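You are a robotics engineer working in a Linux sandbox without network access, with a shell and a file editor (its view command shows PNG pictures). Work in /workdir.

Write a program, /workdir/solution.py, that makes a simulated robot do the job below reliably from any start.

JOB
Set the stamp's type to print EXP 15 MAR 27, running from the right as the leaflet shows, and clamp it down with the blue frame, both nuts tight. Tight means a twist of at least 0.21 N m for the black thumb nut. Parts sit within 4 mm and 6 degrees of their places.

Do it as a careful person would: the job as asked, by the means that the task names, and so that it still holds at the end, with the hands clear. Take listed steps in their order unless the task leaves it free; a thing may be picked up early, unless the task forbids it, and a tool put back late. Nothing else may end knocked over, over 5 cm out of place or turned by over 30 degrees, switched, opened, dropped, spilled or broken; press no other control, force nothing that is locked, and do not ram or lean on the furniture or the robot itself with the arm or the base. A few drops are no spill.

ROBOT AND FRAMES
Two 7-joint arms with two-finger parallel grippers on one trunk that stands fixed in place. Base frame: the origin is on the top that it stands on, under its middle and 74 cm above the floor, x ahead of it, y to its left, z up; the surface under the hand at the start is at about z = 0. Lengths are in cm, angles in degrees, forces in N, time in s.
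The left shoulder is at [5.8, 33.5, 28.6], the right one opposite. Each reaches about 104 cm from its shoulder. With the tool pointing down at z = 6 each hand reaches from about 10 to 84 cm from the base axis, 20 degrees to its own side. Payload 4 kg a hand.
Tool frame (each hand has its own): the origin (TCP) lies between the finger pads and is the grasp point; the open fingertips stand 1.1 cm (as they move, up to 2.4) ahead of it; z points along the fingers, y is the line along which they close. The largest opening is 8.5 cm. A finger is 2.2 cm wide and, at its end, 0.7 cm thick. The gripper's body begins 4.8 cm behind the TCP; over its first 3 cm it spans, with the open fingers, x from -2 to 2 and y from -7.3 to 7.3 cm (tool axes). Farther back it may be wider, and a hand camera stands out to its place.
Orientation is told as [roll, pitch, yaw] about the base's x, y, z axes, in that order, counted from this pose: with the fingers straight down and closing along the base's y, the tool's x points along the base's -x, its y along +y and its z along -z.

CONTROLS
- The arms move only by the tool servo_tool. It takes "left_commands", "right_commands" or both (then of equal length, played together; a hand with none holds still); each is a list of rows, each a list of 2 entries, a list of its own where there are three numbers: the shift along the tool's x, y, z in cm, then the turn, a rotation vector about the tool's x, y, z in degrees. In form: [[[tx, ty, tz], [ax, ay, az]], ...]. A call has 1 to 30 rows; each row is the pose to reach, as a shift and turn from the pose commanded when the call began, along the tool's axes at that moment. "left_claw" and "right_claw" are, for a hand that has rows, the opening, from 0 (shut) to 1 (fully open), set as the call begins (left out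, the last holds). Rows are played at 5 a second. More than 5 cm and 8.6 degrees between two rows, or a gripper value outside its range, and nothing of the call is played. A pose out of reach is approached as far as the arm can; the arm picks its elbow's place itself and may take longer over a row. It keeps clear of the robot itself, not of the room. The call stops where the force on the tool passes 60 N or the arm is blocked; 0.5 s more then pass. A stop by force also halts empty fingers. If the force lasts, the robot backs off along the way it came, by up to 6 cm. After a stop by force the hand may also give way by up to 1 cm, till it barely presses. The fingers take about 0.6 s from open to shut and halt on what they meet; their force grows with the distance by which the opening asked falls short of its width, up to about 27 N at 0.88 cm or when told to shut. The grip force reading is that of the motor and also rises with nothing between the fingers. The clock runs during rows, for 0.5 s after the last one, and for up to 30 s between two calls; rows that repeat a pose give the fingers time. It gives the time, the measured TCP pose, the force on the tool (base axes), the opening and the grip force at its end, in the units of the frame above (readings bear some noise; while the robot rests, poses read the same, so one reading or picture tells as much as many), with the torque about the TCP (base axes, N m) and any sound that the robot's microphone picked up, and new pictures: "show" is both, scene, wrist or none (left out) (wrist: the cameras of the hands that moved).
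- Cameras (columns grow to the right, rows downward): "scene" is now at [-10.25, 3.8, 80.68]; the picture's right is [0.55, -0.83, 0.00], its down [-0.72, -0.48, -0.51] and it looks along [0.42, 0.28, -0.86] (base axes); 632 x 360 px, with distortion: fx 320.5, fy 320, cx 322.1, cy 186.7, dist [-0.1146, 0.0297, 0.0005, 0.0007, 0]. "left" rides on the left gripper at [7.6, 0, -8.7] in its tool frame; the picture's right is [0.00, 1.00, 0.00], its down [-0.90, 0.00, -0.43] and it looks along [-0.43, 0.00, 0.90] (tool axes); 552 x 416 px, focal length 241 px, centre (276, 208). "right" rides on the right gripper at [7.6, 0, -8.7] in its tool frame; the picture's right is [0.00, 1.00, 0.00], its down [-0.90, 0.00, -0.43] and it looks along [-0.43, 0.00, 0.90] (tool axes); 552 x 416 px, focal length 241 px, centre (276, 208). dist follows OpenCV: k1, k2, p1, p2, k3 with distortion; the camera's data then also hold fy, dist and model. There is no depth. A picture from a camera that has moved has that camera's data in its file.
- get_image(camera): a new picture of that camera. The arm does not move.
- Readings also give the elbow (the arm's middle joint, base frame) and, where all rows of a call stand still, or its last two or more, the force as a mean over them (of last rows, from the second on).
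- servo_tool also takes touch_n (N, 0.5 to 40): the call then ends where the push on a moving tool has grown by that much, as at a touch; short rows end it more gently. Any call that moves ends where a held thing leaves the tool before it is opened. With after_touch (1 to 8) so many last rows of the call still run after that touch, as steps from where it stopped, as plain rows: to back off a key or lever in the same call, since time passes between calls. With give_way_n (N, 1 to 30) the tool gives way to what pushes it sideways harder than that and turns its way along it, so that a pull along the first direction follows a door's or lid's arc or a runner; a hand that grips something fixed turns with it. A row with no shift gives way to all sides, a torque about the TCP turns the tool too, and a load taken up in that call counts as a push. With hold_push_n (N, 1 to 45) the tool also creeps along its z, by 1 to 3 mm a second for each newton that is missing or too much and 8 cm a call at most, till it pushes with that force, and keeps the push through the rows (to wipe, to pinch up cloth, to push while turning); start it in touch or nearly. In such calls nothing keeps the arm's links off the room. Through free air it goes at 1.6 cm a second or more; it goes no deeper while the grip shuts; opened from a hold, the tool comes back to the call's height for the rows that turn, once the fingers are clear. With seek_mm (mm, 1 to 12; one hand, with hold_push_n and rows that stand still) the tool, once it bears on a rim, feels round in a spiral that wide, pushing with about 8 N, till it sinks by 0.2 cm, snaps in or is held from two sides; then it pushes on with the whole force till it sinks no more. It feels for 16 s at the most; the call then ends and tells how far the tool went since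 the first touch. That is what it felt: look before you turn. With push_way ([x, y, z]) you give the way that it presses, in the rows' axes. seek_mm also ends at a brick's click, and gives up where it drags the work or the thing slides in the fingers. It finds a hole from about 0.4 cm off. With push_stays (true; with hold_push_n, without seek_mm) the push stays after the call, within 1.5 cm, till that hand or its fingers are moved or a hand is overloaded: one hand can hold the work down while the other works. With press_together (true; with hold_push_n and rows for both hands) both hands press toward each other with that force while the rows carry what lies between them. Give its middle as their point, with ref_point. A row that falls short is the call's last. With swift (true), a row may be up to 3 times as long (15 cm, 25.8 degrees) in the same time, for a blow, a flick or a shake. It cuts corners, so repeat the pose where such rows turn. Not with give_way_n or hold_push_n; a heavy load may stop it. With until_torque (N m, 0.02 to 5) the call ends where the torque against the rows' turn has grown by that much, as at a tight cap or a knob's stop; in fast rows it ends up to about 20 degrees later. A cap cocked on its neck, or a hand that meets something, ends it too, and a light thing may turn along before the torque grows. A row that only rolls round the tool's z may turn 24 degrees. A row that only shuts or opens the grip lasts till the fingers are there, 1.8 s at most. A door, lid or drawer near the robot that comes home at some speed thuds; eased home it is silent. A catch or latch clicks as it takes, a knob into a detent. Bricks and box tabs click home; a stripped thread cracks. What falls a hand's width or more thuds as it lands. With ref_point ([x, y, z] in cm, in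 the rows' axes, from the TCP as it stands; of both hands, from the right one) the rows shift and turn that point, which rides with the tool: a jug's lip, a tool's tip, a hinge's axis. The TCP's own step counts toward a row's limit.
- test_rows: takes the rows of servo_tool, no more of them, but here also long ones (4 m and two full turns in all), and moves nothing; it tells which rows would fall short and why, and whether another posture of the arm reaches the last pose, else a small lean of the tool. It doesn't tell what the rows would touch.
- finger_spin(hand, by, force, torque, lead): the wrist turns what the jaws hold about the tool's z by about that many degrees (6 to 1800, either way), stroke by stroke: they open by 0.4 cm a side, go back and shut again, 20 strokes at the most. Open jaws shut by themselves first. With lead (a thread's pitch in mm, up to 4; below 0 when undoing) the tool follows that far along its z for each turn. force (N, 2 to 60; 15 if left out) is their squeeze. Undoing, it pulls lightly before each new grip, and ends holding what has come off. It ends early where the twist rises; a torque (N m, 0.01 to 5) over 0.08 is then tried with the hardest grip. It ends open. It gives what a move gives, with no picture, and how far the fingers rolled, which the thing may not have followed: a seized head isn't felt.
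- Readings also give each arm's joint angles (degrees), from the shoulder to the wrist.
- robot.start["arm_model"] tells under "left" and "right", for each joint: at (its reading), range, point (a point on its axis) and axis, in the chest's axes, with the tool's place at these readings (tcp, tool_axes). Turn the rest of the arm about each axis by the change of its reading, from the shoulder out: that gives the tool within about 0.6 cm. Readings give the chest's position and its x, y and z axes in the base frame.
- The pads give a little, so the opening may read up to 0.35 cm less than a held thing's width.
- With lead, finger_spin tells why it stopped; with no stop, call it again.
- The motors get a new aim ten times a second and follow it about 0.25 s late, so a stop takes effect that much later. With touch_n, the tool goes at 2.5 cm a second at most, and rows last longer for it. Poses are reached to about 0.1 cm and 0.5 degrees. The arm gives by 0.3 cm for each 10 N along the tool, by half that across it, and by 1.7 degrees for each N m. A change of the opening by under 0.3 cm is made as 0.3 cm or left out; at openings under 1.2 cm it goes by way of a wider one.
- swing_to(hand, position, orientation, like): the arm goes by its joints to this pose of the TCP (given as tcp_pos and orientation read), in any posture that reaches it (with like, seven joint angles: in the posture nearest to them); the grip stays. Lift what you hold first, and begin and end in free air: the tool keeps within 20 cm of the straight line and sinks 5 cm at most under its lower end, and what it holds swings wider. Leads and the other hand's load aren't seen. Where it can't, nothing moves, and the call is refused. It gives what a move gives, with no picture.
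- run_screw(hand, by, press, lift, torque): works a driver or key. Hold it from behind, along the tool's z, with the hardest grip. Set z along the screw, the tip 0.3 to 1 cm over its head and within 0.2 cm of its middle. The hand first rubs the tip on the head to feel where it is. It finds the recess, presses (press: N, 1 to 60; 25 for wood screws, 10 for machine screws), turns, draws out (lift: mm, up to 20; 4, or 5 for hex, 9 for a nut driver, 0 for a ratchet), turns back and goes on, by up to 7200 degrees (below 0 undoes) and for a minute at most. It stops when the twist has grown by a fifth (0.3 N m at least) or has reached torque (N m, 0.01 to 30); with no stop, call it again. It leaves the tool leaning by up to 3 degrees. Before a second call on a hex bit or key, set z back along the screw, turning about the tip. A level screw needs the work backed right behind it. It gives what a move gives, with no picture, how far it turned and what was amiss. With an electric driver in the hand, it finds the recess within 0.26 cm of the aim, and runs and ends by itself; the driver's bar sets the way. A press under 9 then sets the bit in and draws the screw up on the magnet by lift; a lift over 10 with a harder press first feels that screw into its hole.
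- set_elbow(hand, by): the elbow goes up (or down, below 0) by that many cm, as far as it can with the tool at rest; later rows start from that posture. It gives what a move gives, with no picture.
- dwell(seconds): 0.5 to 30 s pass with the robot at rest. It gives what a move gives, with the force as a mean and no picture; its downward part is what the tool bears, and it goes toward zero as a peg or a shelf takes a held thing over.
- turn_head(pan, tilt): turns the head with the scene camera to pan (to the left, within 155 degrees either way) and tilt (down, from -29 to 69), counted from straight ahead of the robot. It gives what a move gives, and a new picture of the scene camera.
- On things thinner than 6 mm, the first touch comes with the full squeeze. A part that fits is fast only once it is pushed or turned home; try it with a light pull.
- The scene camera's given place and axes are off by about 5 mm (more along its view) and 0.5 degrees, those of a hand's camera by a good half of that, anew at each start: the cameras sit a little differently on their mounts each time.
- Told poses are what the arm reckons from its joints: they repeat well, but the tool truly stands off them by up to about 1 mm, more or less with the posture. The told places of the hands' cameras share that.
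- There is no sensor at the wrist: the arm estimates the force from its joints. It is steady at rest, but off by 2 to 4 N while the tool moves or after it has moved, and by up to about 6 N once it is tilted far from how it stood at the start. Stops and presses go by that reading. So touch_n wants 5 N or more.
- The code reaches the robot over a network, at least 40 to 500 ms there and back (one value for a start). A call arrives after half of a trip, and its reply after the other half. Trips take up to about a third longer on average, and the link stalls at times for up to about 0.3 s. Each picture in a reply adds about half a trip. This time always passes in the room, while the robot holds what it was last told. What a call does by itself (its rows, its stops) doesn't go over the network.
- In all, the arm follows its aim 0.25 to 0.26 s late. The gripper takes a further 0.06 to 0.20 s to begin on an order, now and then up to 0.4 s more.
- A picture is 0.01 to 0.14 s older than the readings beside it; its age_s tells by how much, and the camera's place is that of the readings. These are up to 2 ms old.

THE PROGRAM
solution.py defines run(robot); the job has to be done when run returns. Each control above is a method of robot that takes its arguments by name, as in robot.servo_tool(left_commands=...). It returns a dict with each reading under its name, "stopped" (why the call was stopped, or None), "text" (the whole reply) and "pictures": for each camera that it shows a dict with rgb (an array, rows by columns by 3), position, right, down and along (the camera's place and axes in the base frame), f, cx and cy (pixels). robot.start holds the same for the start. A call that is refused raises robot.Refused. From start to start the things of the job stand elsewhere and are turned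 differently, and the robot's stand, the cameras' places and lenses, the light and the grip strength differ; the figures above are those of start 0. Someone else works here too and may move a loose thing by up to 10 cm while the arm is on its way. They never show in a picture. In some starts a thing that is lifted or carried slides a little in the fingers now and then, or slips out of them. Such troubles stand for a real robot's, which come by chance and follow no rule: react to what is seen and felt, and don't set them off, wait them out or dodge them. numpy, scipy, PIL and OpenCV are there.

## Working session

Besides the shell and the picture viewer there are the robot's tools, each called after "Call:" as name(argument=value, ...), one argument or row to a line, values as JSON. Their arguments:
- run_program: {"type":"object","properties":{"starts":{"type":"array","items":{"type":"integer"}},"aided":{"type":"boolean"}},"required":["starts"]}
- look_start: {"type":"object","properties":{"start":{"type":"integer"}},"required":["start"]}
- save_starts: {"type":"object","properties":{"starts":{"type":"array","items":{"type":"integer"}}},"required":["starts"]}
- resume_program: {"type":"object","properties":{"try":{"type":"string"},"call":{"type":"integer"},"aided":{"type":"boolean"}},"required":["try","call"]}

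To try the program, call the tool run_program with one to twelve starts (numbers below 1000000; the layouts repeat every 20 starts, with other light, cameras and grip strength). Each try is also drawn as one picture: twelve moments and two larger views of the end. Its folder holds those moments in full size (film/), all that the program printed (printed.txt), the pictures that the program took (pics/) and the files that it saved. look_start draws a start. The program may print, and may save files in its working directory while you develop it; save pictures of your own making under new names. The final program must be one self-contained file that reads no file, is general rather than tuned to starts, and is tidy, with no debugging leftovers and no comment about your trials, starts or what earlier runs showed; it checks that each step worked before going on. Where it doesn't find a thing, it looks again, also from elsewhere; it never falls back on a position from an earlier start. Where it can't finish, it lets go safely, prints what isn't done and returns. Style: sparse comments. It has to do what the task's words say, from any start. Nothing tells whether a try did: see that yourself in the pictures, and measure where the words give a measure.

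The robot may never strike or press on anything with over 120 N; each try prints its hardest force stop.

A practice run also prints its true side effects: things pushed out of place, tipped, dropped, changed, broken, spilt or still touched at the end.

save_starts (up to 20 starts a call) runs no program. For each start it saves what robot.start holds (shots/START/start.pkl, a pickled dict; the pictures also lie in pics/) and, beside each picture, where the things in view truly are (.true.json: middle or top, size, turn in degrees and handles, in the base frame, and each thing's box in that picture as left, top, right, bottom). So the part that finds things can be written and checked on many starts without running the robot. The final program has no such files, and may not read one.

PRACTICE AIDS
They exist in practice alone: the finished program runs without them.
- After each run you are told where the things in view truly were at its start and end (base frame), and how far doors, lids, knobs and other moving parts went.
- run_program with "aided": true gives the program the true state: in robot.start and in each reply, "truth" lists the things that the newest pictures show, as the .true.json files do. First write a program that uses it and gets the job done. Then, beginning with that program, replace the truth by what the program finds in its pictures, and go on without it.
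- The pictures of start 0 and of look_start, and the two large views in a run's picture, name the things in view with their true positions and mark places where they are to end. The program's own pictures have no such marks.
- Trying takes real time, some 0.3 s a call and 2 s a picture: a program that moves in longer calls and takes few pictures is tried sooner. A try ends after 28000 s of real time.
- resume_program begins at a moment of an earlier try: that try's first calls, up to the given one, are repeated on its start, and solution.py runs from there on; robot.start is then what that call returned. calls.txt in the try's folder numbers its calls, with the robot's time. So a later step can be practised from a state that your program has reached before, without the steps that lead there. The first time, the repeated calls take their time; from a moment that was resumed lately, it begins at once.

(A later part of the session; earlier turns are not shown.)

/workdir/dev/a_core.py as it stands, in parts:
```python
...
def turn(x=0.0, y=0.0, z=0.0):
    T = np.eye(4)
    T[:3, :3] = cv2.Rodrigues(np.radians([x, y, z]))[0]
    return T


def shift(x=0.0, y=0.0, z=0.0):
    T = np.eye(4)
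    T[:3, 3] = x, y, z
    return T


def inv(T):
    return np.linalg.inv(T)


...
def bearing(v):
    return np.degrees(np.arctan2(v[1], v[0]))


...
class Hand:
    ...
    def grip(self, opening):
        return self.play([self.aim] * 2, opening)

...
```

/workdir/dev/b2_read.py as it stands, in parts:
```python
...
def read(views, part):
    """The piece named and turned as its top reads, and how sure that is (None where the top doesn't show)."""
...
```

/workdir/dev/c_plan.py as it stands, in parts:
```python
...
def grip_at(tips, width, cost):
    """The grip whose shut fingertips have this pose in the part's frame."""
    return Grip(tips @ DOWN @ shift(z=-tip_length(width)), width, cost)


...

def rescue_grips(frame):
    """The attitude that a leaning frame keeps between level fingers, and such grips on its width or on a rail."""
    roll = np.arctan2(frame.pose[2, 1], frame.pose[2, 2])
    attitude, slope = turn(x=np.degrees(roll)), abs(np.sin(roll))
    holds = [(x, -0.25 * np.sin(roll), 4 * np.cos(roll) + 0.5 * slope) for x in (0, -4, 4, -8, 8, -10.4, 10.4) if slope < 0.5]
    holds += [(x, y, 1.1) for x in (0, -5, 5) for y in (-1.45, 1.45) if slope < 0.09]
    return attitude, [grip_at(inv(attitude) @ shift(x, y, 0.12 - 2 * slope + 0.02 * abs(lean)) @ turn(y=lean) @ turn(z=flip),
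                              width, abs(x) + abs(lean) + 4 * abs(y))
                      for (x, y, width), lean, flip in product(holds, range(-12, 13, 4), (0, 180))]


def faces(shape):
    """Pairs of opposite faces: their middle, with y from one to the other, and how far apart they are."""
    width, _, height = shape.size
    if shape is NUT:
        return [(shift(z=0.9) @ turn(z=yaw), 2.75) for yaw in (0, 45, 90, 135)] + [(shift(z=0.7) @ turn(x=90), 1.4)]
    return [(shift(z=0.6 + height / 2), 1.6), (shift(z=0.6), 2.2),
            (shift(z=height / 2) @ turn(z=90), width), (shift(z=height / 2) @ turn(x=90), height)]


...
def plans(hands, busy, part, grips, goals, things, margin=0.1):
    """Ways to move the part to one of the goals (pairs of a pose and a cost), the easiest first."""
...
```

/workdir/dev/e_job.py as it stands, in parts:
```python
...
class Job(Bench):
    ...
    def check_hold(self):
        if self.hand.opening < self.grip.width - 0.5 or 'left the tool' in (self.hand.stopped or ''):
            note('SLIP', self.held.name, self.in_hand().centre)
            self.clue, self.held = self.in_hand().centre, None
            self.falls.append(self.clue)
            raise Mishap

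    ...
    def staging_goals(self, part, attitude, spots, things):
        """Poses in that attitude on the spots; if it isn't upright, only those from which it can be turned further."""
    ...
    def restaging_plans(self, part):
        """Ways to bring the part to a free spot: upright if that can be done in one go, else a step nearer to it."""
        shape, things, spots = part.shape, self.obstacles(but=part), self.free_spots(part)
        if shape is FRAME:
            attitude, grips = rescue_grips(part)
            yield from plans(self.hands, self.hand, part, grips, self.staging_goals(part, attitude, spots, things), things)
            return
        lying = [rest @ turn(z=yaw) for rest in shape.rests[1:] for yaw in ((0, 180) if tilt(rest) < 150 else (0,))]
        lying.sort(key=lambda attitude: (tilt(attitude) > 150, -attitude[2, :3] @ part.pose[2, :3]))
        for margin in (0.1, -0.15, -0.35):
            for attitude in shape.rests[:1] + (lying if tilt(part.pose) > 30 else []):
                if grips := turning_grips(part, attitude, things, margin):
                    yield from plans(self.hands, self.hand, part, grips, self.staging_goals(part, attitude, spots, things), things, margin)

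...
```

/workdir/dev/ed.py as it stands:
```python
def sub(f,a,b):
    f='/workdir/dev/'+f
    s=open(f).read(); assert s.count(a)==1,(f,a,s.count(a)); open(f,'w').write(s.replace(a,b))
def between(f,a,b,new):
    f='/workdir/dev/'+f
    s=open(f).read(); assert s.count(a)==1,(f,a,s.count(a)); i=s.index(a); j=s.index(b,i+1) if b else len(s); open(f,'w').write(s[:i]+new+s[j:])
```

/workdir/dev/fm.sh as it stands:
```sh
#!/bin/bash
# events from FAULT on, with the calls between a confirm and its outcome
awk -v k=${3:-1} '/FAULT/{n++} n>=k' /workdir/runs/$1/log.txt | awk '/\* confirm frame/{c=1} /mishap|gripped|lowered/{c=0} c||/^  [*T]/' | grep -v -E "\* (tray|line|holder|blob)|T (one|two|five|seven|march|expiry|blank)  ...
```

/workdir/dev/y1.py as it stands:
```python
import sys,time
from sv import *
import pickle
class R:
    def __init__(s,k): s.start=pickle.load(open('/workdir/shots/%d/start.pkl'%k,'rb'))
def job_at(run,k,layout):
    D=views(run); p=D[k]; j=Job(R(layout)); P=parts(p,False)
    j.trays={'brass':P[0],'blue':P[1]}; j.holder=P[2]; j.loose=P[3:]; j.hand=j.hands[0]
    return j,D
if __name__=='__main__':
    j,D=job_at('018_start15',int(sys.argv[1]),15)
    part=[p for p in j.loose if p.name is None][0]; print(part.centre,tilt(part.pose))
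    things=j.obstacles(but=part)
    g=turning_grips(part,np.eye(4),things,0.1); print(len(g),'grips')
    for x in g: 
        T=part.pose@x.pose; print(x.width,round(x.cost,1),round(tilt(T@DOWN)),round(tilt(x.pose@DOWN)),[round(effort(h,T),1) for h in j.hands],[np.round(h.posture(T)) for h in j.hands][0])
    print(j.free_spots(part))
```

View /tmp/v.png

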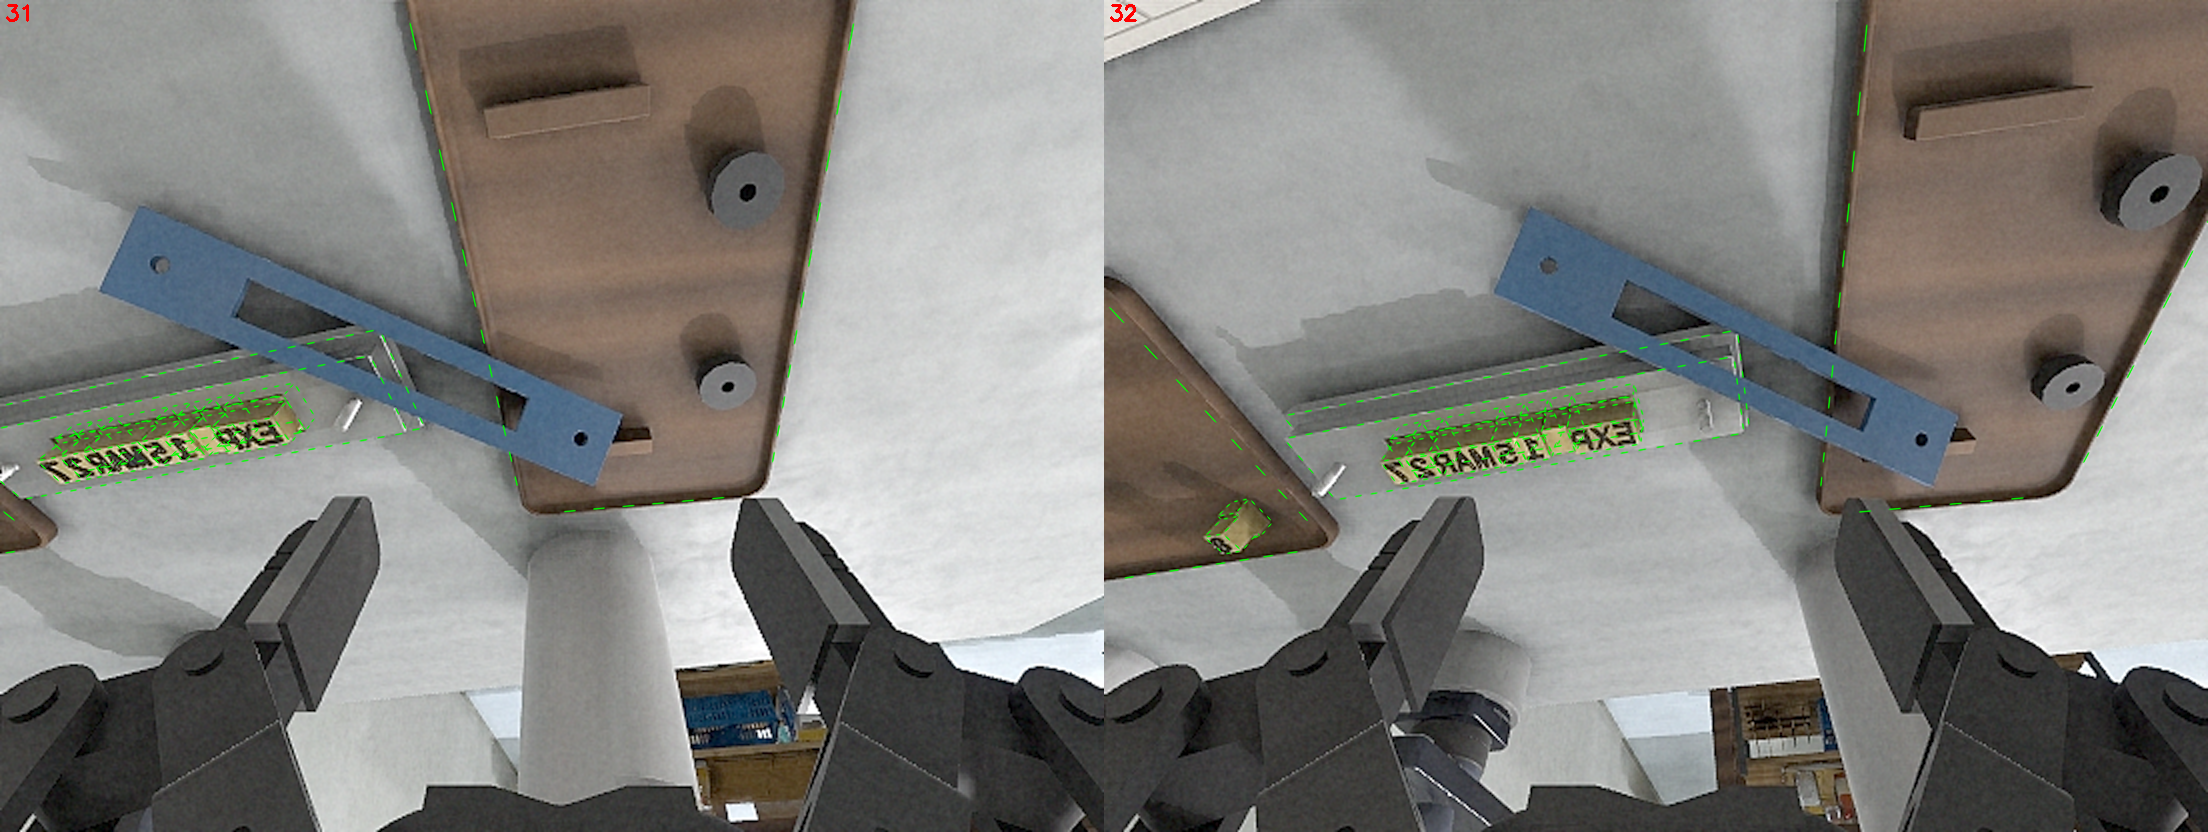

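```bash
cd /workdir/dev; python z4.py 025_start185 025_start195; ./fm.sh 025_start185 45; echo; ./fm.sh 025_start195 30
```

```text
025_start185 40 [ 26.6 -26.    2. ] roll 0 pitch 0 1.16 | direct ('left', array([ 0. ,  0. , -0.3]), 4.0, array([ 24., -14.])) | rescue ('left', array([0.  , 0.  , 0.12]), np.float64(4.0), array([32., -1.])) 2.2s
025_start185 46 [ 24.8 -19.1   1. ] roll 10 pitch -2 1.09 | direct None | rescue None 0.6s
drag [ 24.84  -18.561   3.475] [-7.89   1.321  0.   ]
025_start185 50 [ 17.  -17.8   0.8] roll 20 pitch 0 1.11 | direct None | rescue None 0.6s
drag [ 17.12  -17.199   3.149] [-7.905  1.231  0.   ]
025_start185 79 [ 16.9 -18.4   1.9] roll -90 pitch -0 1.07 | direct None | rescue None 0.1s
drag [ 17.18  -16.802   3.37 ] [-7.905  1.231 -0.   ]
025_start195 43 [22.1 -6.8  1.4] roll -44 pitch -1 1.02 | direct None | rescue None 0.1s
drag [22.238 -7.76   3.393] [-7.91  -1.196  0.   ]
025_start195 47 [14.7 -8.4  1. ] roll -24 pitch -0 1.05 | direct None | rescue None 0.6s
drag [14.846 -9.051  3.277] []
  * FAULT ('frame', 'drop', 0.6, (0, 0), (0, 0, 0))
  T clamp frame [25.0, -18.7, 7.0] -6.0 0
  T clamp frame [24.8, -19.2, 1.0] -10.0 12
  T clamp tray [26.7, -28.7, 0.9] -90.0 0
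  * SLIP frame [24.93 -18.75 6.99]
  * mishap
  * inspect 3 (None [24.76 -19.11 0.99] 170.49 10.26) 1.08
  * drag [24.84 -18.56 3.48] [-7.89 1.32 0.00]
  T clamp frame [18.6, -18.4, 1.0] -8.0 22
  T nut1 [31.2, -32.9, 1.3] 180.0 0
  T clamp frame [17.2, -18.1, 0.9] -8.0 20
  T clamp frame [17.1, -17.9, 0.9] -9.0 20
  * inspect 3 (None [17.02 -17.83 0.82] -8.85 19.48) 1.09
  * drag [17.12 -17.20 3.15] [-7.90 1.23 -0.00]
  * inspect 3 (None [17.01 -17.85 0.84] -8.79 160.68) 1.10
  * drag [17.10 -17.22 3.17] [-7.91 1.22 -0.00]
  * inspect 3 (None [16.99 -17.85 0.86] -8.80 160.77) 1.11
  * drag [17.08 -17.22 3.19] [-7.91 1.22 -0.00]
  * inspect 2 (None [17.05 -17.81 0.79] -8.84 19.12) 1.10
  * drag [17.14 -17.18 3.13] [-7.90 1.23 -0.00]
  * inspect 3 (None [17.01 -17.82 0.80] -8.85 160.82) 1.11
  * drag [17.11 -17.19 3.13] [-7.90 1.23 -0.00]
  * inspect 3 (None [17.05 -17.82 0.81] 171.23 18.61) 1.09
  * drag [17.15 -17.20 3.15] [-7.91 1.22 0.00]
  * inspect 3 (None [17.05 -17.83 0.82] 171.21 19.43) 1.09
  * plan frame left lean 3.87 4.00 width 3.94 5.34 cost 14.73
  * plan frame left lean 3.87 4.00 width 3.94 5.34 cost 14.73
  * confirm frame frame [17.10 -17.87 0.82] [0.05 -0.04 0.00] 0.00 1.15
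#412 623s l [6.64, -16.29, 5.0] [0.0, 3.6, 171.1] F[0.0, 0.5, 0.5] o5.41    
#413 625s l [6.65, -16.27, 2.91] [0.0, 3.6, 171.1] F[-0.5, 1.7, -1.3] o5.41 uch_n=8   
#414 626s l [6.63, -16.25, 2.44] [0.0, 3.6, 171.1] F[-0.3, 0.3, -0.9] o5.41 uch_n=8   
#415 627s l [6.6, -16.66, 4.07] [-0.2, 3.6, 170.8] F[1.1, 2.8, 27.5] o1.67 _claw=0.0   
  T clamp frame [17.2, -17.6, 1.7] -8.0 49
  * gripped 1.67 3.94 -0.04 -0.07
  T clamp frame [17.0, -18.5, 2.0] -9.0 90
  * mishap
  * inspect 3 (None [16.92 -18.43 1.87] 171.15 90.29) 1.07
  * drag [17.18 -16.80 3.37] [-7.90 1.23 0.00]
  * inspect 3 (None [16.93 -18.39 1.81] -8.81 90.24) 1.04
  * drag [17.19 -16.77 3.31] ()
  * inspect 3 (None [16.90 -18.41 1.88] 171.14 90.38) 1.07
  * drag [17.16 -16.79 3.38] [-7.90 1.23 0.00]
  * inspect 3 (None [16.91 -18.41 1.91] -8.92 90.37) 1.07
  * drag [17.17 -16.79 3.41] [-7.90 1.24 -0.00]
  * inspect 3 (None [16.91 -18.41 1.86] -8.84 90.25) 1.07

  * FAULT ('frame', 'drop', 0.7, (0, 0), (0, 0, 0))
  T clamp frame [22.2, -6.9, 7.1] 6.0 0
  T clamp frame [22.1, -6.7, 1.5] 8.0 42
  * SLIP frame [22.12 -6.98 7.07]
  * mishap
  * inspect 3 (None [22.11 -6.85 1.44] -171.40 136.19) 1.02
  * drag [22.24 -7.76 3.39] [-7.91 -1.20 0.00]
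  T clamp frame [16.1, -8.2, 1.1] 8.0 25
  T clamp frame [14.8, -8.4, 1.1] 8.0 25
  * inspect 3 (None [14.75 -8.38 1.02] -171.41 23.90) 1.04
  * drag [14.84 -9.05 3.28] ()
  * inspect 3 (None [14.75 -8.40 1.04] -171.41 23.45) 1.06
  * drag [14.85 -9.06 3.31] ()
  * inspect 3 (None [14.71 -8.37 1.00] -171.46 155.50) 1.05
  * drag [14.80 -9.05 3.25] ()
  * inspect 3 (None [14.72 -8.37 1.04] -171.39 155.34) 1.07
  * drag [14.82 -9.05 3.29] ()
  * inspect 3 (None [14.76 -8.39 1.05] -171.36 155.11) 1.08
  * drag [14.86 -9.07 3.29] ()
  * inspect 3 (None [14.76 -8.37 1.03] -171.32 155.34) 1.06
  * drag [14.87 -9.05 3.28] ()
  * inspect 3 (None [14.73 -8.38 1.02] -171.34 155.36) 1.06
  * drag [14.83 -9.06 3.26] ()
  * inspect 3 (None [14.75 -8.39 1.04] -171.32 155.65) 1.07
  * drag [14.85 -9.06 3.29] ()
  * inspect 3 (None [14.74 -8.39 1.03] 8.59 23.28) 1.06
  * drag [14.84 -9.06 3.30] ()
  * inspect 3 (None [14.75 -8.37 1.06] -171.38 152.86) 1.05
  * drag [14.85 -9.07 3.27] ()
  * inspect 3 (None [14.74 -8.40 1.03] -171.33 154.72) 1.06
```

```bash
cd /workdir/runs; grep -A12 -E "plan frame .* width (1\.10|0\.50|3\.[0-9]|4\.0[1-9])" 02[0-5]*/log.txt 01[5-9]*/log.txt | grep -E "plan frame|gripped|SLIP|mishap|T clamp frame" | cut -c1-140 | head -90; ls /tmp/*.v* /workdir/dev
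```

```text
025_start185/log.txt:  * plan frame left lean 3.87 4.00 width 3.94 5.34 cost 14.73
025_start185/log.txt:  * plan frame left lean 3.87 4.00 width 3.94 5.34 cost 14.73
025_start185/log.txt-  T clamp frame [17.2, -17.6, 1.7] -8.0 49
025_start185/log.txt-  * gripped 1.67 3.94 -0.04 -0.07
/tmp/d_bench.v2
/tmp/e_job.v2

/workdir/dev:
a_core.py
b2_read.py
b_see.py
base.py
build.py
c_aided.py
c_plan.py
crops.py
d_bench.py
d_collect.py
dat.py
dbg.py
e1.py
e2.py
e3.py
e4.py
e5.py
e6.py
e7.py
e_job.py
ed.py
f_faults.py
faults.txt
fit0.py
fl.sh
fm.sh
g1.pkl
g1.py
g2.py
g3.py
lib.py
mkf.py
mont.py
res.py
sm.py
sv.py
t1.py
t10.py
t11.py
t12.py
t13.py
t2.py
t3.py
t4.py
t5.py
t6.py
t7.py
t8.py
t9.py
vis.py
w1.py
x1.py
y1.py
y2.py
y3.py
y4.out
y4.py
y5.py
y6.py
y7.py
y8.py
y9.py
z1.py
z2.py
z3.py
z4.py
z5.py
z6.py
z7.py
```

```bash
cd /workdir/runs; for f in 01[0-9]*/log.txt 02*/log.txt; do n=$(grep -c "SLIP frame" $f); [ $n -gt 0 ] && { echo "== $f faults $(grep -c "FAULT ('frame" $f)"; grep -B1 -A40 "SLIP frame" $f | grep -E "T clamp frame|plan frame|gripped|SLIP|drag|STEP" | awk '!/drag/ || !d++' | cut -c5-70 | head -12 | tr '\n' ';' | sed -e 's/clamp frame //g' -e 's/plan frame//g'; echo; }; done | cut -c1-600
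```

```text
== 023_start61/log.txt faults 1
SLIP frame [27.06 -24.52 7.02]; left lean 0.00 0.00 width 4.00 6.80 cost 0.00;gripped 4.00 4.00 [0.00 -0.02 -0.06];[27.1, -24.5, 7.1] -9.0 0;[31.0, -4.3, 7.0] -90.0 1;[24.9, -4.3, 7.0] -90.0 1;[24.9, -4.3, 5.4] -90.0 1;[24.9, -4.3, 4.9] -90.0 1;[24.9, -4.3, 3.3] -90.0 1;[24.9, -4.3, 2.9] -90.0 0;STEP putting the right nut on;
== 023_start62/log.txt faults 1
SLIP frame [24.87 -2.84 7.04]; left lean 0.00 0.00 width 4.00 6.80 cost 4.00; left lean 0.00 0.00 width 4.00 6.80 cost 8.20;[24.9, -2.8, 4.8] -53.0 13;gripped 3.96 4.00 [0.03 -0.02 -0.05];[24.9, -2.7, 8.5] -53.0 13;[31.1, 4.7, 8.5] -90.0 13;[25.1, 4.7, 8.6] -90.0 13;[25.0, 4.7, 5.9] -90.0 13;[25.1, 4.7, 5.4] -90.0 13;[25.1, 4.7, 5.1] -90.0 14;[25.0, 4.7, 5.8] -90.0 14;
== 023_start63/log.txt faults 1
SLIP frame [24.76 4.18 7.13];
== 023_start69/log.txt faults 1
SLIP frame [25.98 -10.07 6.99]; left lean 0.00 0.00 width 4.00 6.80 cost 4.20;[26.8, -12.8, 3.7] -63.0 15;gripped 3.99 4.00 [-0.00 0.00 -0.02];[26.8, -12.5, 3.7] -69.0 19;SLIP frame [26.25 -11.62 6.58]; left lean 0.00 0.00 width 4.00 6.80 cost 8.20;[28.1, -12.0, 3.6] -68.0 19;gripped 1.15 4.00 [-0.02 0.02 0.03];[31.2, -11.3, 1.6] -83.0 2; left lean 0.00 0.00 width 4.00 5.40 cost 8.20;gripped 3.99 4.00 [0.02 -0.00 -0.03];
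== 024_start81/log.txt faults 3
SLIP frame [25.95 -13.21 7.04]; left lean 11.37 0.00 width 4.00 6.80 cost 4.00;gripped 4.01 4.00 0.04 0.03;[27.3, -12.1, 3.5] -43.0 16;SLIP frame [27.37 -12.33 8.59]; left lean 16.37 0.00 width 4.00 6.80 cost 4.00;[27.4, -12.1, 3.5] -44.0 16;gripped 4.01 4.00 0.06 -0.02;[27.3, -12.1, 9.6] -43.0 16;[26.6, -4.2, 7.1] -90.0 1;[29.2, -4.0, 1.1] -90.0 25;SLIP frame [26.49 -4.17 7.00];
== 024_start82/log.txt faults 2
SLIP frame [25.05 4.28 7.01]; left lean 0.58 0.00 width 4.00 6.80 cost 0.00;[25.0, 4.2, 5.0] -84.0 1;gripped 4.00 4.00 0.04 -0.01;[25.1, 4.1, 7.0] -84.0 1;[27.6, 8.7, 7.0] -90.0 1;[31.8, 8.7, 0.3] -87.0 180;SLIP frame [27.58 8.85 6.96]; left lean 0.00 0.00 width 4.00 5.40 cost 8.00;gripped 4.00 4.00 -0.01 0.03;[31.9, 8.6, 6.5] -87.0 180;[14.1, 5.7, 6.5] -60.0 180;
== 024_start83/log.txt faults 2
SLIP frame [24.13 0.60 7.09];drag [21.99 0.31 5.33] [-0.94 -0.33 0.00] 4;[19.9, -0.3, 2.3] -43.0 12; right lean 8.44 6.00 width 4.00 6.80 cost 10.20;SLIP frame [28.46 5.86 6.46];[28.4, 5.8, 1.6] -90.0 48;[31.6, 5.6, 0.2] -88.0 0;[31.6, 5.6, 0.3] -88.0 0;
== 024_start84/log.txt faults 1
SLIP frame [24.70 -18.66 7.05]; right lean 22.76 0.00 width 4.00 6.80 cost 10.65; right lean 23.14 7.50 width 4.00 6.80 cost 10.74;
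== 024_start88/log.txt faults 1
SLIP frame [25.34 -7.54 7.01]; left lean 21.45 0.00 width 4.00 6.80 cost 8.58;[29.8, -7.3, 1.0] -90.0 21;gripped 0.00 4.00 -0.00 0.00;[30.8, -7.2, 0.3] -94.0 0;
== 024_start95/log.txt faults 1
SLIP frame [22.13 -6.82 6.97];drag [21.94 -9.03 3.57] [0.10 -1.00 -0.00] 0;
== 024_start98/log.txt faults 1
SLIP frame [23.38 -13.98 7.06]; left lean 23.10 7.50 width 4.00 6.80 cost 10.74;[23.6, -15.7, 1.0] -4.0 23;gripped 0.00 4.00 -0.04 -0.02;[23.6, -15.3, 1.1] -4.0 25;
== 025_start180/log.txt faults 2
SLIP frame [24.45 0.39 7.03]; right lean 8.34 0.00 width 4.00 5.40 cost 4.00;[24.5, 0.4, 1.7] 21.0 8;gripped 4.00 4.00 0.02 -0.04;[24.5, 0.4, 7.3] 21.0 8;[25.1, 13.8, 7.1] 79.0 1;[25.1, 13.8, 4.7] 79.0 2;SLIP frame [25.06 13.82 7.05]; right lean 2.55 0.00 width 4.00 5.40 cost 0.00;[25.0, 13.8, 4.7] 79.0 2;gripped 4.00 4.00 0.05 0.00;[25.0, 13.9, 6.9] 79.0 2;
== 025_start183/log.txt faults 2
SLIP frame [24.13 0.51 7.00];drag [21.92 0.22 5.39] [-3.75 -1.40 0.00];[19.8, -0.5, 2.2] -41.0 11;[19.8, -0.5, 2.2] -40.0 11; right lean 7.89 6.00 width 4.00 5.40 cost 10.20;SLIP frame [21.54 5.76 6.50];[20.7, 6.1, 1.1] 90.0 25;[17.8, 5.8, 0.2] 87.0 0;[17.7, 5.9, 0.3] 86.0 0; left lean 0.00 0.00 width 4.00 5.40 cost 4.20;
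== 025_start184/log.txt faults 2
SLIP frame [24.77 -18.67 7.00];drag [25.03 -16.71 2.89] [-7.99 0.34 0.00];[25.1, -17.2, 0.2] -2.0 0;[18.6, -17.2, 0.2] -3.0 0;[17.4, -17.1, 0.2] -3.0 0;[17.3, -17.0, 0.3] -3.0 0;SLIP frame [21.51 -13.67 6.54];[21.4, -14.5, 1.5] 2.0 41;[21.7, -17.3, 0.2] 1.0 0;[21.7, -17.3, 0.3] 0.0 0;
== 025_start185/log.txt faults 1
[26.7, -26.0, 2.1] 0.0 0;SLIP frame [26.65 -26.12 7.08]; left lean 0.00 0.00 width 4.00 5.40 cost 0.00;gripped 4.01 4.00 -0.01 0.03;[26.7, -26.0, 7.0] 0.0 0;[25.0, -18.7, 7.0] -6.0 0;[24.8, -19.2, 1.0] -10.0 12;SLIP frame [24.93 -18.75 6.99];drag [24.84 -18.56 3.48] [-7.89 1.32 0.00];[18.6, -18.4, 1.0] -8.0 22;[17.2, -18.1, 0.9] -8.0 20;[17.1, -17.9, 0.9] -9.0 20;
== 025_start195/log.txt faults 1
SLIP frame [22.12 -6.98 7.07];drag [22.24 -7.76 3.39] [-7.91 -1.20 0.00];[16.1, -8.2, 1.1] 8.0 25;[14.8, -8.4, 1.1] 8.0 25;
== 025_start196/log.txt faults 1
SLIP frame [24.92 -25.98 7.03];drag [27.39 -27.17 4.45] [3.18 -2.42 0.00];
== 025_start198/log.txt faults 2
[23.2, -17.8, 0.8] 1.0 162;SLIP frame [23.46 -13.94 6.98];drag [23.18 -17.20 3.18] [-8.00 -0.18 0.00];[23.2, -17.8, 0.3] 2.0 180;[17.3, -18.1, 0.2] 2.0 180;[15.5, -18.1, 0.2] 2.0 180;[15.5, -18.1, 0.3] 2.0 180; left lean 0.00 0.00 width 4.00 5.40 cost 8.00;SLIP frame [24.77 -11.11 6.58]; left lean 2.33 0.00 width 4.00 5.40 cost 0.00;[24.7, -11.1, 4.7] 176.0 178;gripped 4.00 4.00 0.00 -0.02;
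```

```bash
cd /workdir/dev; cp c_plan.py /tmp/c_plan.v3; cp e_job.py /tmp/e_job.v3; cp d_bench.py /tmp/d_bench.v3; cat ed.py; python - <<'E'
from ed import *
s=open('c_plan.py').read()
a=s.index('def rescue_grips'); b=s.index('def faces')
s=s[:a]+'''def rescue_grips(frame):
    """The attitude to set a badly lying frame down in, and grips for that: on its width, on a rail or on its faces."""
    roll = bearing(frame.pose[2, [2, 1]])
    up = np.copysign(1, roll)
    if abs(roll) > 45:
        attitude, slant = turn(x=62 * up), turn(x=-up * (90 - max(0, 62 - abs(roll))))
        holds = [(x, up * y, 0.25, 0.5) for x in (0, -4, 4, -8, 8, -10.4, 10.4) for y in (0.8, 1.3)]
    else:
        attitude = turn(x=up * max(0, abs(roll) - 28))
        slant = inv(attitude)
        holds = [(x, 1.45 * y, 0.12 - 0.55 * abs(attitude[2, 1]), 1.1) for x in (0, -2.5, 2.5, -5, 5) for y in (up, -up)]
        holds += [(x, 0, 0.12, 4.0) for x in (0, -4, 4, -8, 8, -10.4, 10.4) if abs(roll) < 28]
    return attitude, [grip_at(shift(x, y, z + 0.02 * abs(lean)) @ slant @ turn(y=lean) @ turn(z=flip), width,
                              abs(x) + abs(lean) + 4 * abs(y) - 2 * up * y)
                      for (x, y, z, width), lean, flip in product(holds, range(-12, 13, 4), (0, 180))]


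'''+s[b:]
open('c_plan.py','w').write(s)
sub('e_job.py',"if self.hand.opening < self.grip.width - 0.5 or","if self.hand.opening < max(0.2, self.grip.width - 0.5) or")
E
head -20 lib.py y1.py; python build.py; timeout 560 python z4.py $(cd ../runs; ls -d 023* 024* 025* | while read r; do grep -q "SLIP frame" $r/log.txt && echo $r; done) 2>&1 | sed -e 's/np.float64//g' -e 's/array//g' | cut -c1-190
```

```text
def sub(f,a,b):
    f='/workdir/dev/'+f
    s=open(f).read(); assert s.count(a)==1,(f,a,s.count(a)); open(f,'w').write(s.replace(a,b))
def between(f,a,b,new):
    f='/workdir/dev/'+f
    s=open(f).read(); assert s.count(a)==1,(f,a,s.count(a)); i=s.index(a); j=s.index(b,i+1) if b else len(s); open(f,'w').write(s[:i]+new+s[j:])
==> lib.py <==
import numpy as np, itertools, os
def note(*a): print(*a)
for f in ('a_core','b_see','b2_read','c_plan','d_bench','e_job'):
    if os.path.exists('/workdir/dev/%s.py'%f): exec(open('/workdir/dev/%s.py'%f).read())
from dat import *
import dat
np.set_printoptions(precision=3,suppress=True,linewidth=170)
def V(p): return View(p,p['C'],p.get('pose'),p.get('opening'))
def TT(t): return shift(t['centre'][0],t['centre'][1],t['foot_top_z'][0])@turn(z=t['yaw'])
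def overlay(v,items,sc=3,half=None,gam=.7):
    im=(255*(cv2.resize(v.rgb,None,fx=sc,fy=sc,interpolation=cv2.INTER_CUBIC).clip(0,255)/255)**gam).astype(np.uint8)
    for part in items:
        if not len(part.shape.edges): continue
        e=apply(part.pose,part.shape.edges); ok=~part.hides(e.mean(1),v.eye)
        for a,b in np.clip((v.project(e[ok])+.5)*sc-.5,-9999,9999): cv2.line(im,tuple(((a*.75+b*.25)*16).astype(int)),tuple(((a*.25+b*.75)*16).astype(int)),(0,255,0),1,cv2.LINE_AA,4)
    if half:
        c=(v.project(items[0].centre)*sc).astype(int); h=half*sc
        im=np.pad(im,((h,h),(h,h),(0,0)))[max(c[1],0):max(c[1],0)+2*h,max(c[0],0):max(c[0],0)+2*h].copy()
    return im
def padcal(p,M):

==> y1.py <==
import sys,time
from sv import *
import pickle
class R:
    def __init__(s,k): s.start=pickle.load(open('/workdir/shots/%d/start.pkl'%k,'rb'))
def job_at(run,k,layout):
    D=views(run); p=D[k]; j=Job(R(layout)); P=parts(p,False)
    j.trays={'brass':P[0],'blue':P[1]}; j.holder=P[2]; j.loose=P[3:]; j.hand=j.hands[0]
    return j,D
if __name__=='__main__':
    j,D=job_at('018_start15',int(sys.argv[1]),15)
    part=[p for p in j.loose if p.name is None][0]; print(part.centre,tilt(part.pose))
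    things=j.obstacles(but=part)
    g=turning_grips(part,np.eye(4),things,0.1); print(len(g),'grips')
    for x in g: 
        T=part.pose@x.pose; print(x.width,round(x.cost,1),round(tilt(T@DOWN)),round(tilt(x.pose@DOWN)),[round(effort(h,T),1) for h in j.hands],[np.round(h.posture(T)) for h in j.hands][0])
    print(j.free_spots(part))
1887 lines
023_start62 42 [21.3  4.9  1.5] roll -44 pitch -0 1.06 | direct None | rescue None 0.3s
drag [20.385  4.898  3.426] [-4.    -0.013  0.   ]
023_start63 40 [21.2  4.   1.4] roll -44 pitch -0 0.93 | direct None | rescue None 0.3s
drag [20.247  4.002  3.301] []
024_start81 34 [ 27.4 -12.3   3.6] roll 2 pitch -11 1.11 | direct ('left', ([-4. ,  0. , -0.3]), 4.0, ([25., -4.])) | rescue ('left', ([0.  , 1.45, 0.12]), 1.1, ([36.,  0.])) 2.2s
024_start81 46 [29.1 -4.   1. ] roll -25 pitch 0 1.12 | direct None | rescue None 0.8s
drag [29.742 -3.951  3.288] [4.    0.003 0.   ]
024_start81 62 [33.5 -3.9  0.2] roll 0 pitch 0 1.16 | direct ('left', ([0.  , 0.  , 0.12]), 4.0, ([25., -4.])) | rescue ('left', ([0.  , 0.  , 0.12]), 4.0, ([36.,  0.])) 2.3s
024_start81 68 [36.3 -7.6  0.2] roll 0 pitch 0 1.15 | direct ('left', ([0.  , 0.  , 0.12]), 4.0, ([25., -4.])) | rescue ('left', ([0.  , 0.  , 0.12]), 4.0, ([36.,  0.])) 2.3s
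024_start81 87 [24.1 -3.7  4.3] roll -55 pitch -0 1.09 | direct None | rescue ('left', ([ 0.  , -0.8 ,  0.25]), 0.5, ([36.,  1.])) 3.1s
024_start81 110 [22.8 -3.7  4.6] roll -88 pitch 0 0.88 | direct None | rescue ('left', ([ 0.  , -0.8 ,  0.25]), 0.5, ([36.,  1.])) 1.4s
024_start81 114 [19.3 -3.9  1. ] roll 15 pitch -1 0.96 | direct ('left', ([0.  , 0.  , 0.35]), 4.0, ([25., -4.])) | rescue ('left', ([0.  , 0.  , 0.36]), 4.0, ([14.,  1.])) 0.8s
024_start82 32 [24.9  4.2  5. ] roll -0 pitch -0 1.08 | direct ('left', ([ 0. ,  0. , -0.3]), 4.0, ([25.,  6.])) | rescue ('left', ([0.  , 0.  , 0.12]), 4.0, ([14., -0.])) 2.8s
024_start82 38 [31.7  8.7  0.2] roll 0 pitch 0 1.15 | direct None | rescue ('left', ([ 0.  , -1.45,  0.12]), 1.1, ([14., -0.])) 1.6s
024_start83 34 [22.8  0.5  3.3] roll -36 pitch -10 1.04 | direct None | rescue None 0.3s
drag [21.995  0.305  5.327] [-3.77  -1.336  0.   ]
024_start83 38 [20.  -0.3  2.3] roll -8 pitch -9 1.12 | direct ('left', ([0.  , 0.  , 0.23]), 4.0, ([25.,  6.])) | rescue ('left', ([0. , 0. , 0.2]), 4.0, ([14.,  6.])) 2.3s
024_start83 44 [28.4  5.8  1.6] roll -47 pitch -0 1.08 | direct None | rescue None 0.4s
drag [29.354  5.83   3.538] [ 4.    -0.011  0.   ]
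024_start83 64 [31.6  5.7  0.2] roll 0 pitch 0 1.12 | direct None | rescue ('left', ([ 0.  , -1.45,  0.12]), 1.1, ([14.,  0.])) 1.4s
024_start84 37 [ 24.9 -18.3   0.9] roll -22 pitch 0 1.10 | direct None | rescue ('left', ([ 0.  , -1.45,  0.12]), 1.1, ([36.,  0.])) 2.3s
024_start84 53 [ 25.  -17.6   0.2] roll 0 pitch 0 1.13 | direct None | rescue ('left', ([-2.5 , -1.45,  0.12]), 1.1, ([36.,  0.])) 1.1s
024_start84 59 [ 25.1 -16.    0.2] roll 0 pitch 0 1.05 | direct None | rescue ('left', ([0.  , 1.45, 0.12]), 1.1, ([32.,  0.])) 1.3s
024_start84 63 [ 25.1 -17.    0.2] roll 0 pitch 0 1.00 | direct None | rescue ('left', ([10.4 ,  0.  ,  0.36]), 4.0, ([20.,  0.])) 0.8s
024_start84 73 [ 25.1 -15.4   0.2] roll 0 pitch 0 0.96 | direct None | rescue ('left', ([10.4 ,  0.  ,  0.12]), 4.0, ([26.,  0.])) 1.3s
024_start88 109 [29.7 -7.2  0.9] roll -21 pitch -0 1.14 | direct None | rescue None 0.8s
drag [30.356 -7.189  3.233] [4.    0.032 0.   ]
024_start88 115 [30.8 -7.1  0.2] roll 0 pitch 0 1.16 | direct None | rescue ('left', ([ 0.  , -1.45,  0.12]), 1.1, ([14., -1.])) 1.3s
024_start88 119 [34.5 -7.4  0.2] roll 0 pitch 0 1.08 | direct ('left', ([0.  , 0.  , 0.12]), 4.0, ([25., -4.])) | rescue ('left', ([0.  , 0.  , 0.12]), 4.0, ([14., -1.])) 2.3s
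024_start95 89 [21.9 -8.6  0.8] roll -8 pitch -2 1.06 | direct None | rescue None 0.8s
drag [21.85  -8.012  3.307] [6.967 0.677 0.   ]
024_start98 32 [ 23.6 -16.    1. ] roll -22 pitch -0 1.13 | direct None | rescue None 0.8s
drag [ 23.551 -16.634   3.252] [-7.979  0.578  0.   ]
024_start98 38 [ 23.6 -15.3   1.1] roll -25 pitch -0 1.12 | direct None | rescue None 0.8s
drag [ 23.54  -15.986   3.298] [-7.977  0.608  0.   ]
024_start98 44 [ 23.6 -16.8   0.2] roll 0 pitch 0 1.16 | direct None | rescue ('left', ([2.5 , 1.45, 0.12]), 1.1, ([30.,  0.])) 1.0s
025_start180 37 [24.5  0.5  1.7] roll 7 pitch -4 1.10 | direct ('left', ([-4. ,  0. , -0.3]), 4.0, ([25., 16.])) | rescue ('left', ([-4.  ,  0.  ,  0.12]), 4.0, ([36., 10.])) 4.4s
025_start180 43 [25.1 13.8  4.7] roll -1 pitch -2 1.08 | direct ('left', ([ 0. ,  0. , -0.3]), 4.0, ([25., 16.])) | rescue ('left', ([0.  , 0.  , 0.12]), 4.0, ([36., 10.])) 2.4s
025_start183 37 [22.7  0.4  3.3] roll -35 pitch -10 1.05 | direct None | rescue None 0.3s
drag [21.917  0.224  5.385] [-3.747 -1.4    0.   ]
025_start183 41 [19.8 -0.5  2.2] roll -7 pitch -9 1.02 | direct ('left', ([0.  , 0.  , 0.23]), 4.0, ([25.,  6.])) | rescue ('left', ([0. , 0. , 0.2]), 4.0, ([14.,  7.])) 2.0s
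025_start183 47 [20.9  6.1  1.3] roll -39 pitch 0 1.02 | direct None | rescue None 0.3s
drag [20.046  6.087  3.318] [-4.     0.014  0.   ]
025_start183 51 [17.7  5.8  0.2] roll 0 pitch 0 1.13 | direct ('left', ([0.  , 0.  , 0.12]), 4.0, ([25.,  6.])) | rescue ('left', ([0.  , 1.45, 0.12]), 1.1, ([14.,  7.])) 1.5s
025_start183 67 [23.9  6.3  1.6] roll 0 pitch 0 0.73 | direct None | rescue None 0.8s
drag [24.368  6.352  4.294] []
025_start183 76 [23.   5.8  2.8] roll 0 pitch 0 0.68 | direct None | rescue ('left', ([ 5.  , -1.45,  0.2 ]), 1.1, ([14.,  7.])) 0.9s
025_start183 82 [23.   5.9  3. ] roll 0 pitch 0 0.71 | direct None | rescue ('right', ([-8.  ,  0.  ,  0.12]), 4.0, ([14.,  7.])) 1.0s
025_start183 124 [25.   7.1  1.8] roll 0 pitch 0 0.90 | direct None | rescue None 0.8s
drag [24.455  7.117  4.494] []
025_start184 43 [ 25.  -17.2   0.2] roll 0 pitch 0 1.13 | direct None | rescue None 0.8s
drag [ 25.029 -16.709   2.894] [-7.993  0.341  0.   ]
025_start184 47 [ 17.3 -17.    0.2] roll 0 pitch 0 1.16 | direct None | rescue ('left', ([5.  , 1.45, 0.12]), 1.1, ([36.,  0.])) 1.0s
025_start184 55 [ 21.4 -14.5   1.5] roll -41 pitch -0 1.12 | direct None | rescue None 0.3s
drag [ 21.453 -15.335   3.474] [ 0.115 -2.998  0.   ]
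025_start184 59 [ 21.6 -17.3   0.2] roll 0 pitch 0 1.19 | direct None | rescue None 0.8s
drag [ 21.636 -17.812   2.894] [-6.    -0.062 -0.   ]
025_start184 63 [ 15.8 -17.5   0.2] roll 0 pitch 0 1.17 | direct None | rescue ('left', ([5.  , 1.45, 0.12]), 1.1, ([34.,  0.])) 1.2s
025_start185 40 [ 26.6 -26.    2. ] roll 0 pitch 0 1.16 | direct ('left', ([ 0. ,  0. , -0.3]), 4.0, ([ 24., -14.])) | rescue ('left', ([0.  , 0.  , 0.12]), 4.0, ([32., -1.])) 2.5s
025_start185 46 [ 24.8 -19.1   1. ] roll 10 pitch -2 1.09 | direct None | rescue ('left', ([-5.  ,  1.45,  0.12]), 1.1, ([30., -1.])) 1.3s
025_start185 50 [ 17.  -17.8   0.8] roll 20 pitch 0 1.11 | direct None | rescue ('left', ([2.5 , 1.45, 0.12]), 1.1, ([30., -1.])) 1.3s
025_start185 79 [ 16.9 -18.4   1.9] roll -90 pitch -0 1.07 | direct None | rescue ('left', ([ 0.  , -0.8 ,  0.25]), 0.5, ([28., -1.])) 1.4s
025_start195 43 [22.1 -6.8  1.4] roll -44 pitch -1 1.02 | direct None | rescue None 0.3s
drag [22.238 -7.76   3.393] [-7.91  -1.196  0.   ]
025_start195 47 [14.7 -8.4  1. ] roll -24 pitch -0 1.05 | direct None | rescue None 0.8s
drag [14.846 -9.051  3.277] []
025_start196 32 [ 26.7 -26.7   2.4] roll -35 pitch 3 1.13 | direct None | rescue ('right', ([ 2.5 , -1.45,  0.06]), 1.1, ([14., -7.])) 1.4s
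025_start198 35 [ 23.2 -17.8   0.8] roll -18 pitch 0 1.14 | direct None | rescue ('left', ([ 0.  , -1.45,  0.12]), 1.1, ([30.,  0.])) 2.3s
025_start198 39 [ 15.4 -18.1   0.2] roll 0 pitch 0 1.18 | direct None | rescue ('left', ([0.  , 1.45, 0.12]), 1.1, ([22.,  0.])) 1.5s
025_start198 50 [ 24.7 -11.1   4.7] roll 1 pitch -2 1.09 | direct ('left', ([ 0. ,  0. , -0.3]), 4.0, ([ 23., -11.])) | rescue ('left', ([0.  , 0.  , 0.12]), 4.0, ([30.,  0.])) 2.7s
```

```bash
cd /workdir/dev; python - <<'E'
from ed import *
between('c_plan.py','def rescue_grips','def faces','''def rescue_grips(frame):
    """Attitudes to set a badly lying frame down in, each with its grips: on the width, on a rail or on the faces."""
    roll = bearing(frame.pose[2, [2, 1]])
    up, roll = np.copysign(1, roll), abs(roll)

    def grips(holds, slant):
        return [grip_at(shift(x, y, z + 0.02 * abs(lean)) @ turn(x=-up * slant) @ turn(y=lean) @ turn(z=flip), width,
                        abs(x) + abs(lean) + 4 * abs(y) - 2 * up * y)
                for (x, y, z, width), lean, flip in product(holds, range(-12, 13, 4), (0, 180))]

    places = (0, -4, 4, -8, 8, -10.4, 10.4)
    if roll > 45:
        # Set down at a slant, it tips flat once the fingers open.
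        yield turn(x=62 * up), grips([(x, up * y, 0.25, 0.5) for x in places for y in (0.8, 1.3)], min(90, roll + 28))
        return
    for slant in sorted({max(0, roll - 28), min(roll, 24)}):
        holds = [(x, y, 0.12 - 0.01 * slant, 1.1) for x in (0, -2.5, 2.5, -5, 5) for y in (-1.45, 1.45)]
        yield turn(x=up * slant), grips(holds + [(x, 0, 0.12, 4.0) for x in places if slant == 0], slant)


''')
sub('e_job.py','''            attitude, grips = rescue_grips(part)
            yield from plans(self.hands, self.hand, part, grips, self.staging_goals(part, attitude, spots, things), things)
''','''            for attitude, grips in rescue_grips(part):
                yield from plans(self.hands, self.hand, part, grips, self.staging_goals(part, attitude, spots, things), things)
''')
E
timeout 560 python z4.py 023_start62 023_start63 024_start8{1,3,8} 024_start9{5,8} 025_start18{4,5} 025_start19{5,6} 2>&1 | sed -e 's/np.float64//g' -e 's/array//g' | grep -v "direct ('" | cut -c1-190
```

```text
023_start62 42 [21.3  4.9  1.5] roll -44 pitch -0 1.06 | direct None | rescue None 0.5s
drag [20.385  4.898  3.426] [-4.    -0.013  0.   ]
023_start63 40 [21.2  4.   1.4] roll -44 pitch -0 0.93 | direct None | rescue None 0.5s
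drag [20.247  4.002  3.301] []
024_start81 46 [29.1 -4.   1. ] roll -25 pitch 0 1.12 | direct None | rescue None 1.1s
drag [29.742 -3.951  3.288] [4.    0.003 0.   ]
024_start81 87 [24.1 -3.7  4.3] roll -55 pitch -0 1.09 | direct None | rescue ('left', ([ 0.  , -0.8 ,  0.25]), 0.5, ([36.,  1.])) 3.0s
024_start81 110 [22.8 -3.7  4.6] roll -88 pitch 0 0.88 | direct None | rescue ('left', ([ 0.  , -0.8 ,  0.25]), 0.5, ([36.,  1.])) 1.4s
024_start83 34 [22.8  0.5  3.3] roll -36 pitch -10 1.04 | direct None | rescue ('left', ([-2.5 , -1.45, -0.12]), 1.1, ([14.,  0.])) 0.8s
024_start83 44 [28.4  5.8  1.6] roll -47 pitch -0 1.08 | direct None | rescue None 0.4s
drag [29.354  5.83   3.538] [ 4.    -0.011  0.   ]
024_start83 64 [31.6  5.7  0.2] roll 0 pitch 0 1.12 | direct None | rescue ('left', ([ 0.  , -1.45,  0.12]), 1.1, ([14.,  0.])) 1.3s
024_start88 109 [29.7 -7.2  0.9] roll -21 pitch -0 1.14 | direct None | rescue ('left', ([-5.  ,  1.45, -0.09]), 1.1, ([14., -1.])) 1.2s
024_start88 115 [30.8 -7.1  0.2] roll 0 pitch 0 1.16 | direct None | rescue ('left', ([ 0.  , -1.45,  0.12]), 1.1, ([14., -1.])) 1.3s
024_start95 89 [21.9 -8.6  0.8] roll -8 pitch -2 1.06 | direct None | rescue None 1.1s
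drag [21.85  -8.012  3.307] [6.967 0.677 0.   ]
024_start98 32 [ 23.6 -16.    1. ] roll -22 pitch -0 1.13 | direct None | rescue ('left', ([-2.5 ,  1.45, -0.1 ]), 1.1, ([36.,  0.])) 1.2s
024_start98 38 [ 23.6 -15.3   1.1] roll -25 pitch -0 1.12 | direct None | rescue None 1.1s
drag [ 23.54  -15.986   3.298] [-7.977  0.608  0.   ]
024_start98 44 [ 23.6 -16.8   0.2] roll 0 pitch 0 1.16 | direct None | rescue ('left', ([2.5 , 1.45, 0.12]), 1.1, ([30.,  0.])) 1.0s
025_start184 43 [ 25.  -17.2   0.2] roll 0 pitch 0 1.13 | direct None | rescue None 0.8s
drag [ 25.029 -16.709   2.894] [-7.993  0.341  0.   ]
025_start184 47 [ 17.3 -17.    0.2] roll 0 pitch 0 1.16 | direct None | rescue ('left', ([5.  , 1.45, 0.12]), 1.1, ([36.,  0.])) 1.0s
025_start184 55 [ 21.4 -14.5   1.5] roll -41 pitch -0 1.12 | direct None | rescue None 0.6s
drag [ 21.453 -15.335   3.474] [ 0.115 -2.998  0.   ]
025_start184 59 [ 21.6 -17.3   0.2] roll 0 pitch 0 1.19 | direct None | rescue None 0.8s
drag [ 21.636 -17.812   2.894] [-6.    -0.062 -0.   ]
025_start184 63 [ 15.8 -17.5   0.2] roll 0 pitch 0 1.17 | direct None | rescue ('left', ([5.  , 1.45, 0.12]), 1.1, ([34.,  0.])) 1.1s
025_start185 46 [ 24.8 -19.1   1. ] roll 10 pitch -2 1.09 | direct None | rescue ('left', ([-5.  ,  1.45,  0.12]), 1.1, ([30., -1.])) 1.3s
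025_start185 50 [ 17.  -17.8   0.8] roll 20 pitch 0 1.11 | direct None | rescue ('left', ([2.5 , 1.45, 0.12]), 1.1, ([30., -1.])) 1.3s
025_start185 79 [ 16.9 -18.4   1.9] roll -90 pitch -0 1.07 | direct None | rescue ('left', ([ 0.  , -0.8 ,  0.25]), 0.5, ([28., -1.])) 1.4s
025_start195 43 [22.1 -6.8  1.4] roll -44 pitch -1 1.02 | direct None | rescue None 0.6s
drag [22.238 -7.76   3.393] [-7.91  -1.196  0.   ]
025_start195 47 [14.7 -8.4  1. ] roll -24 pitch -0 1.05 | direct None | rescue None 1.1s
drag [14.846 -9.051  3.277] []
025_start196 32 [ 26.7 -26.7   2.4] roll -35 pitch 3 1.13 | direct None | rescue ('right', ([ 2.5 , -1.45,  0.05]), 1.1, ([14., -7.])) 1.5s
```

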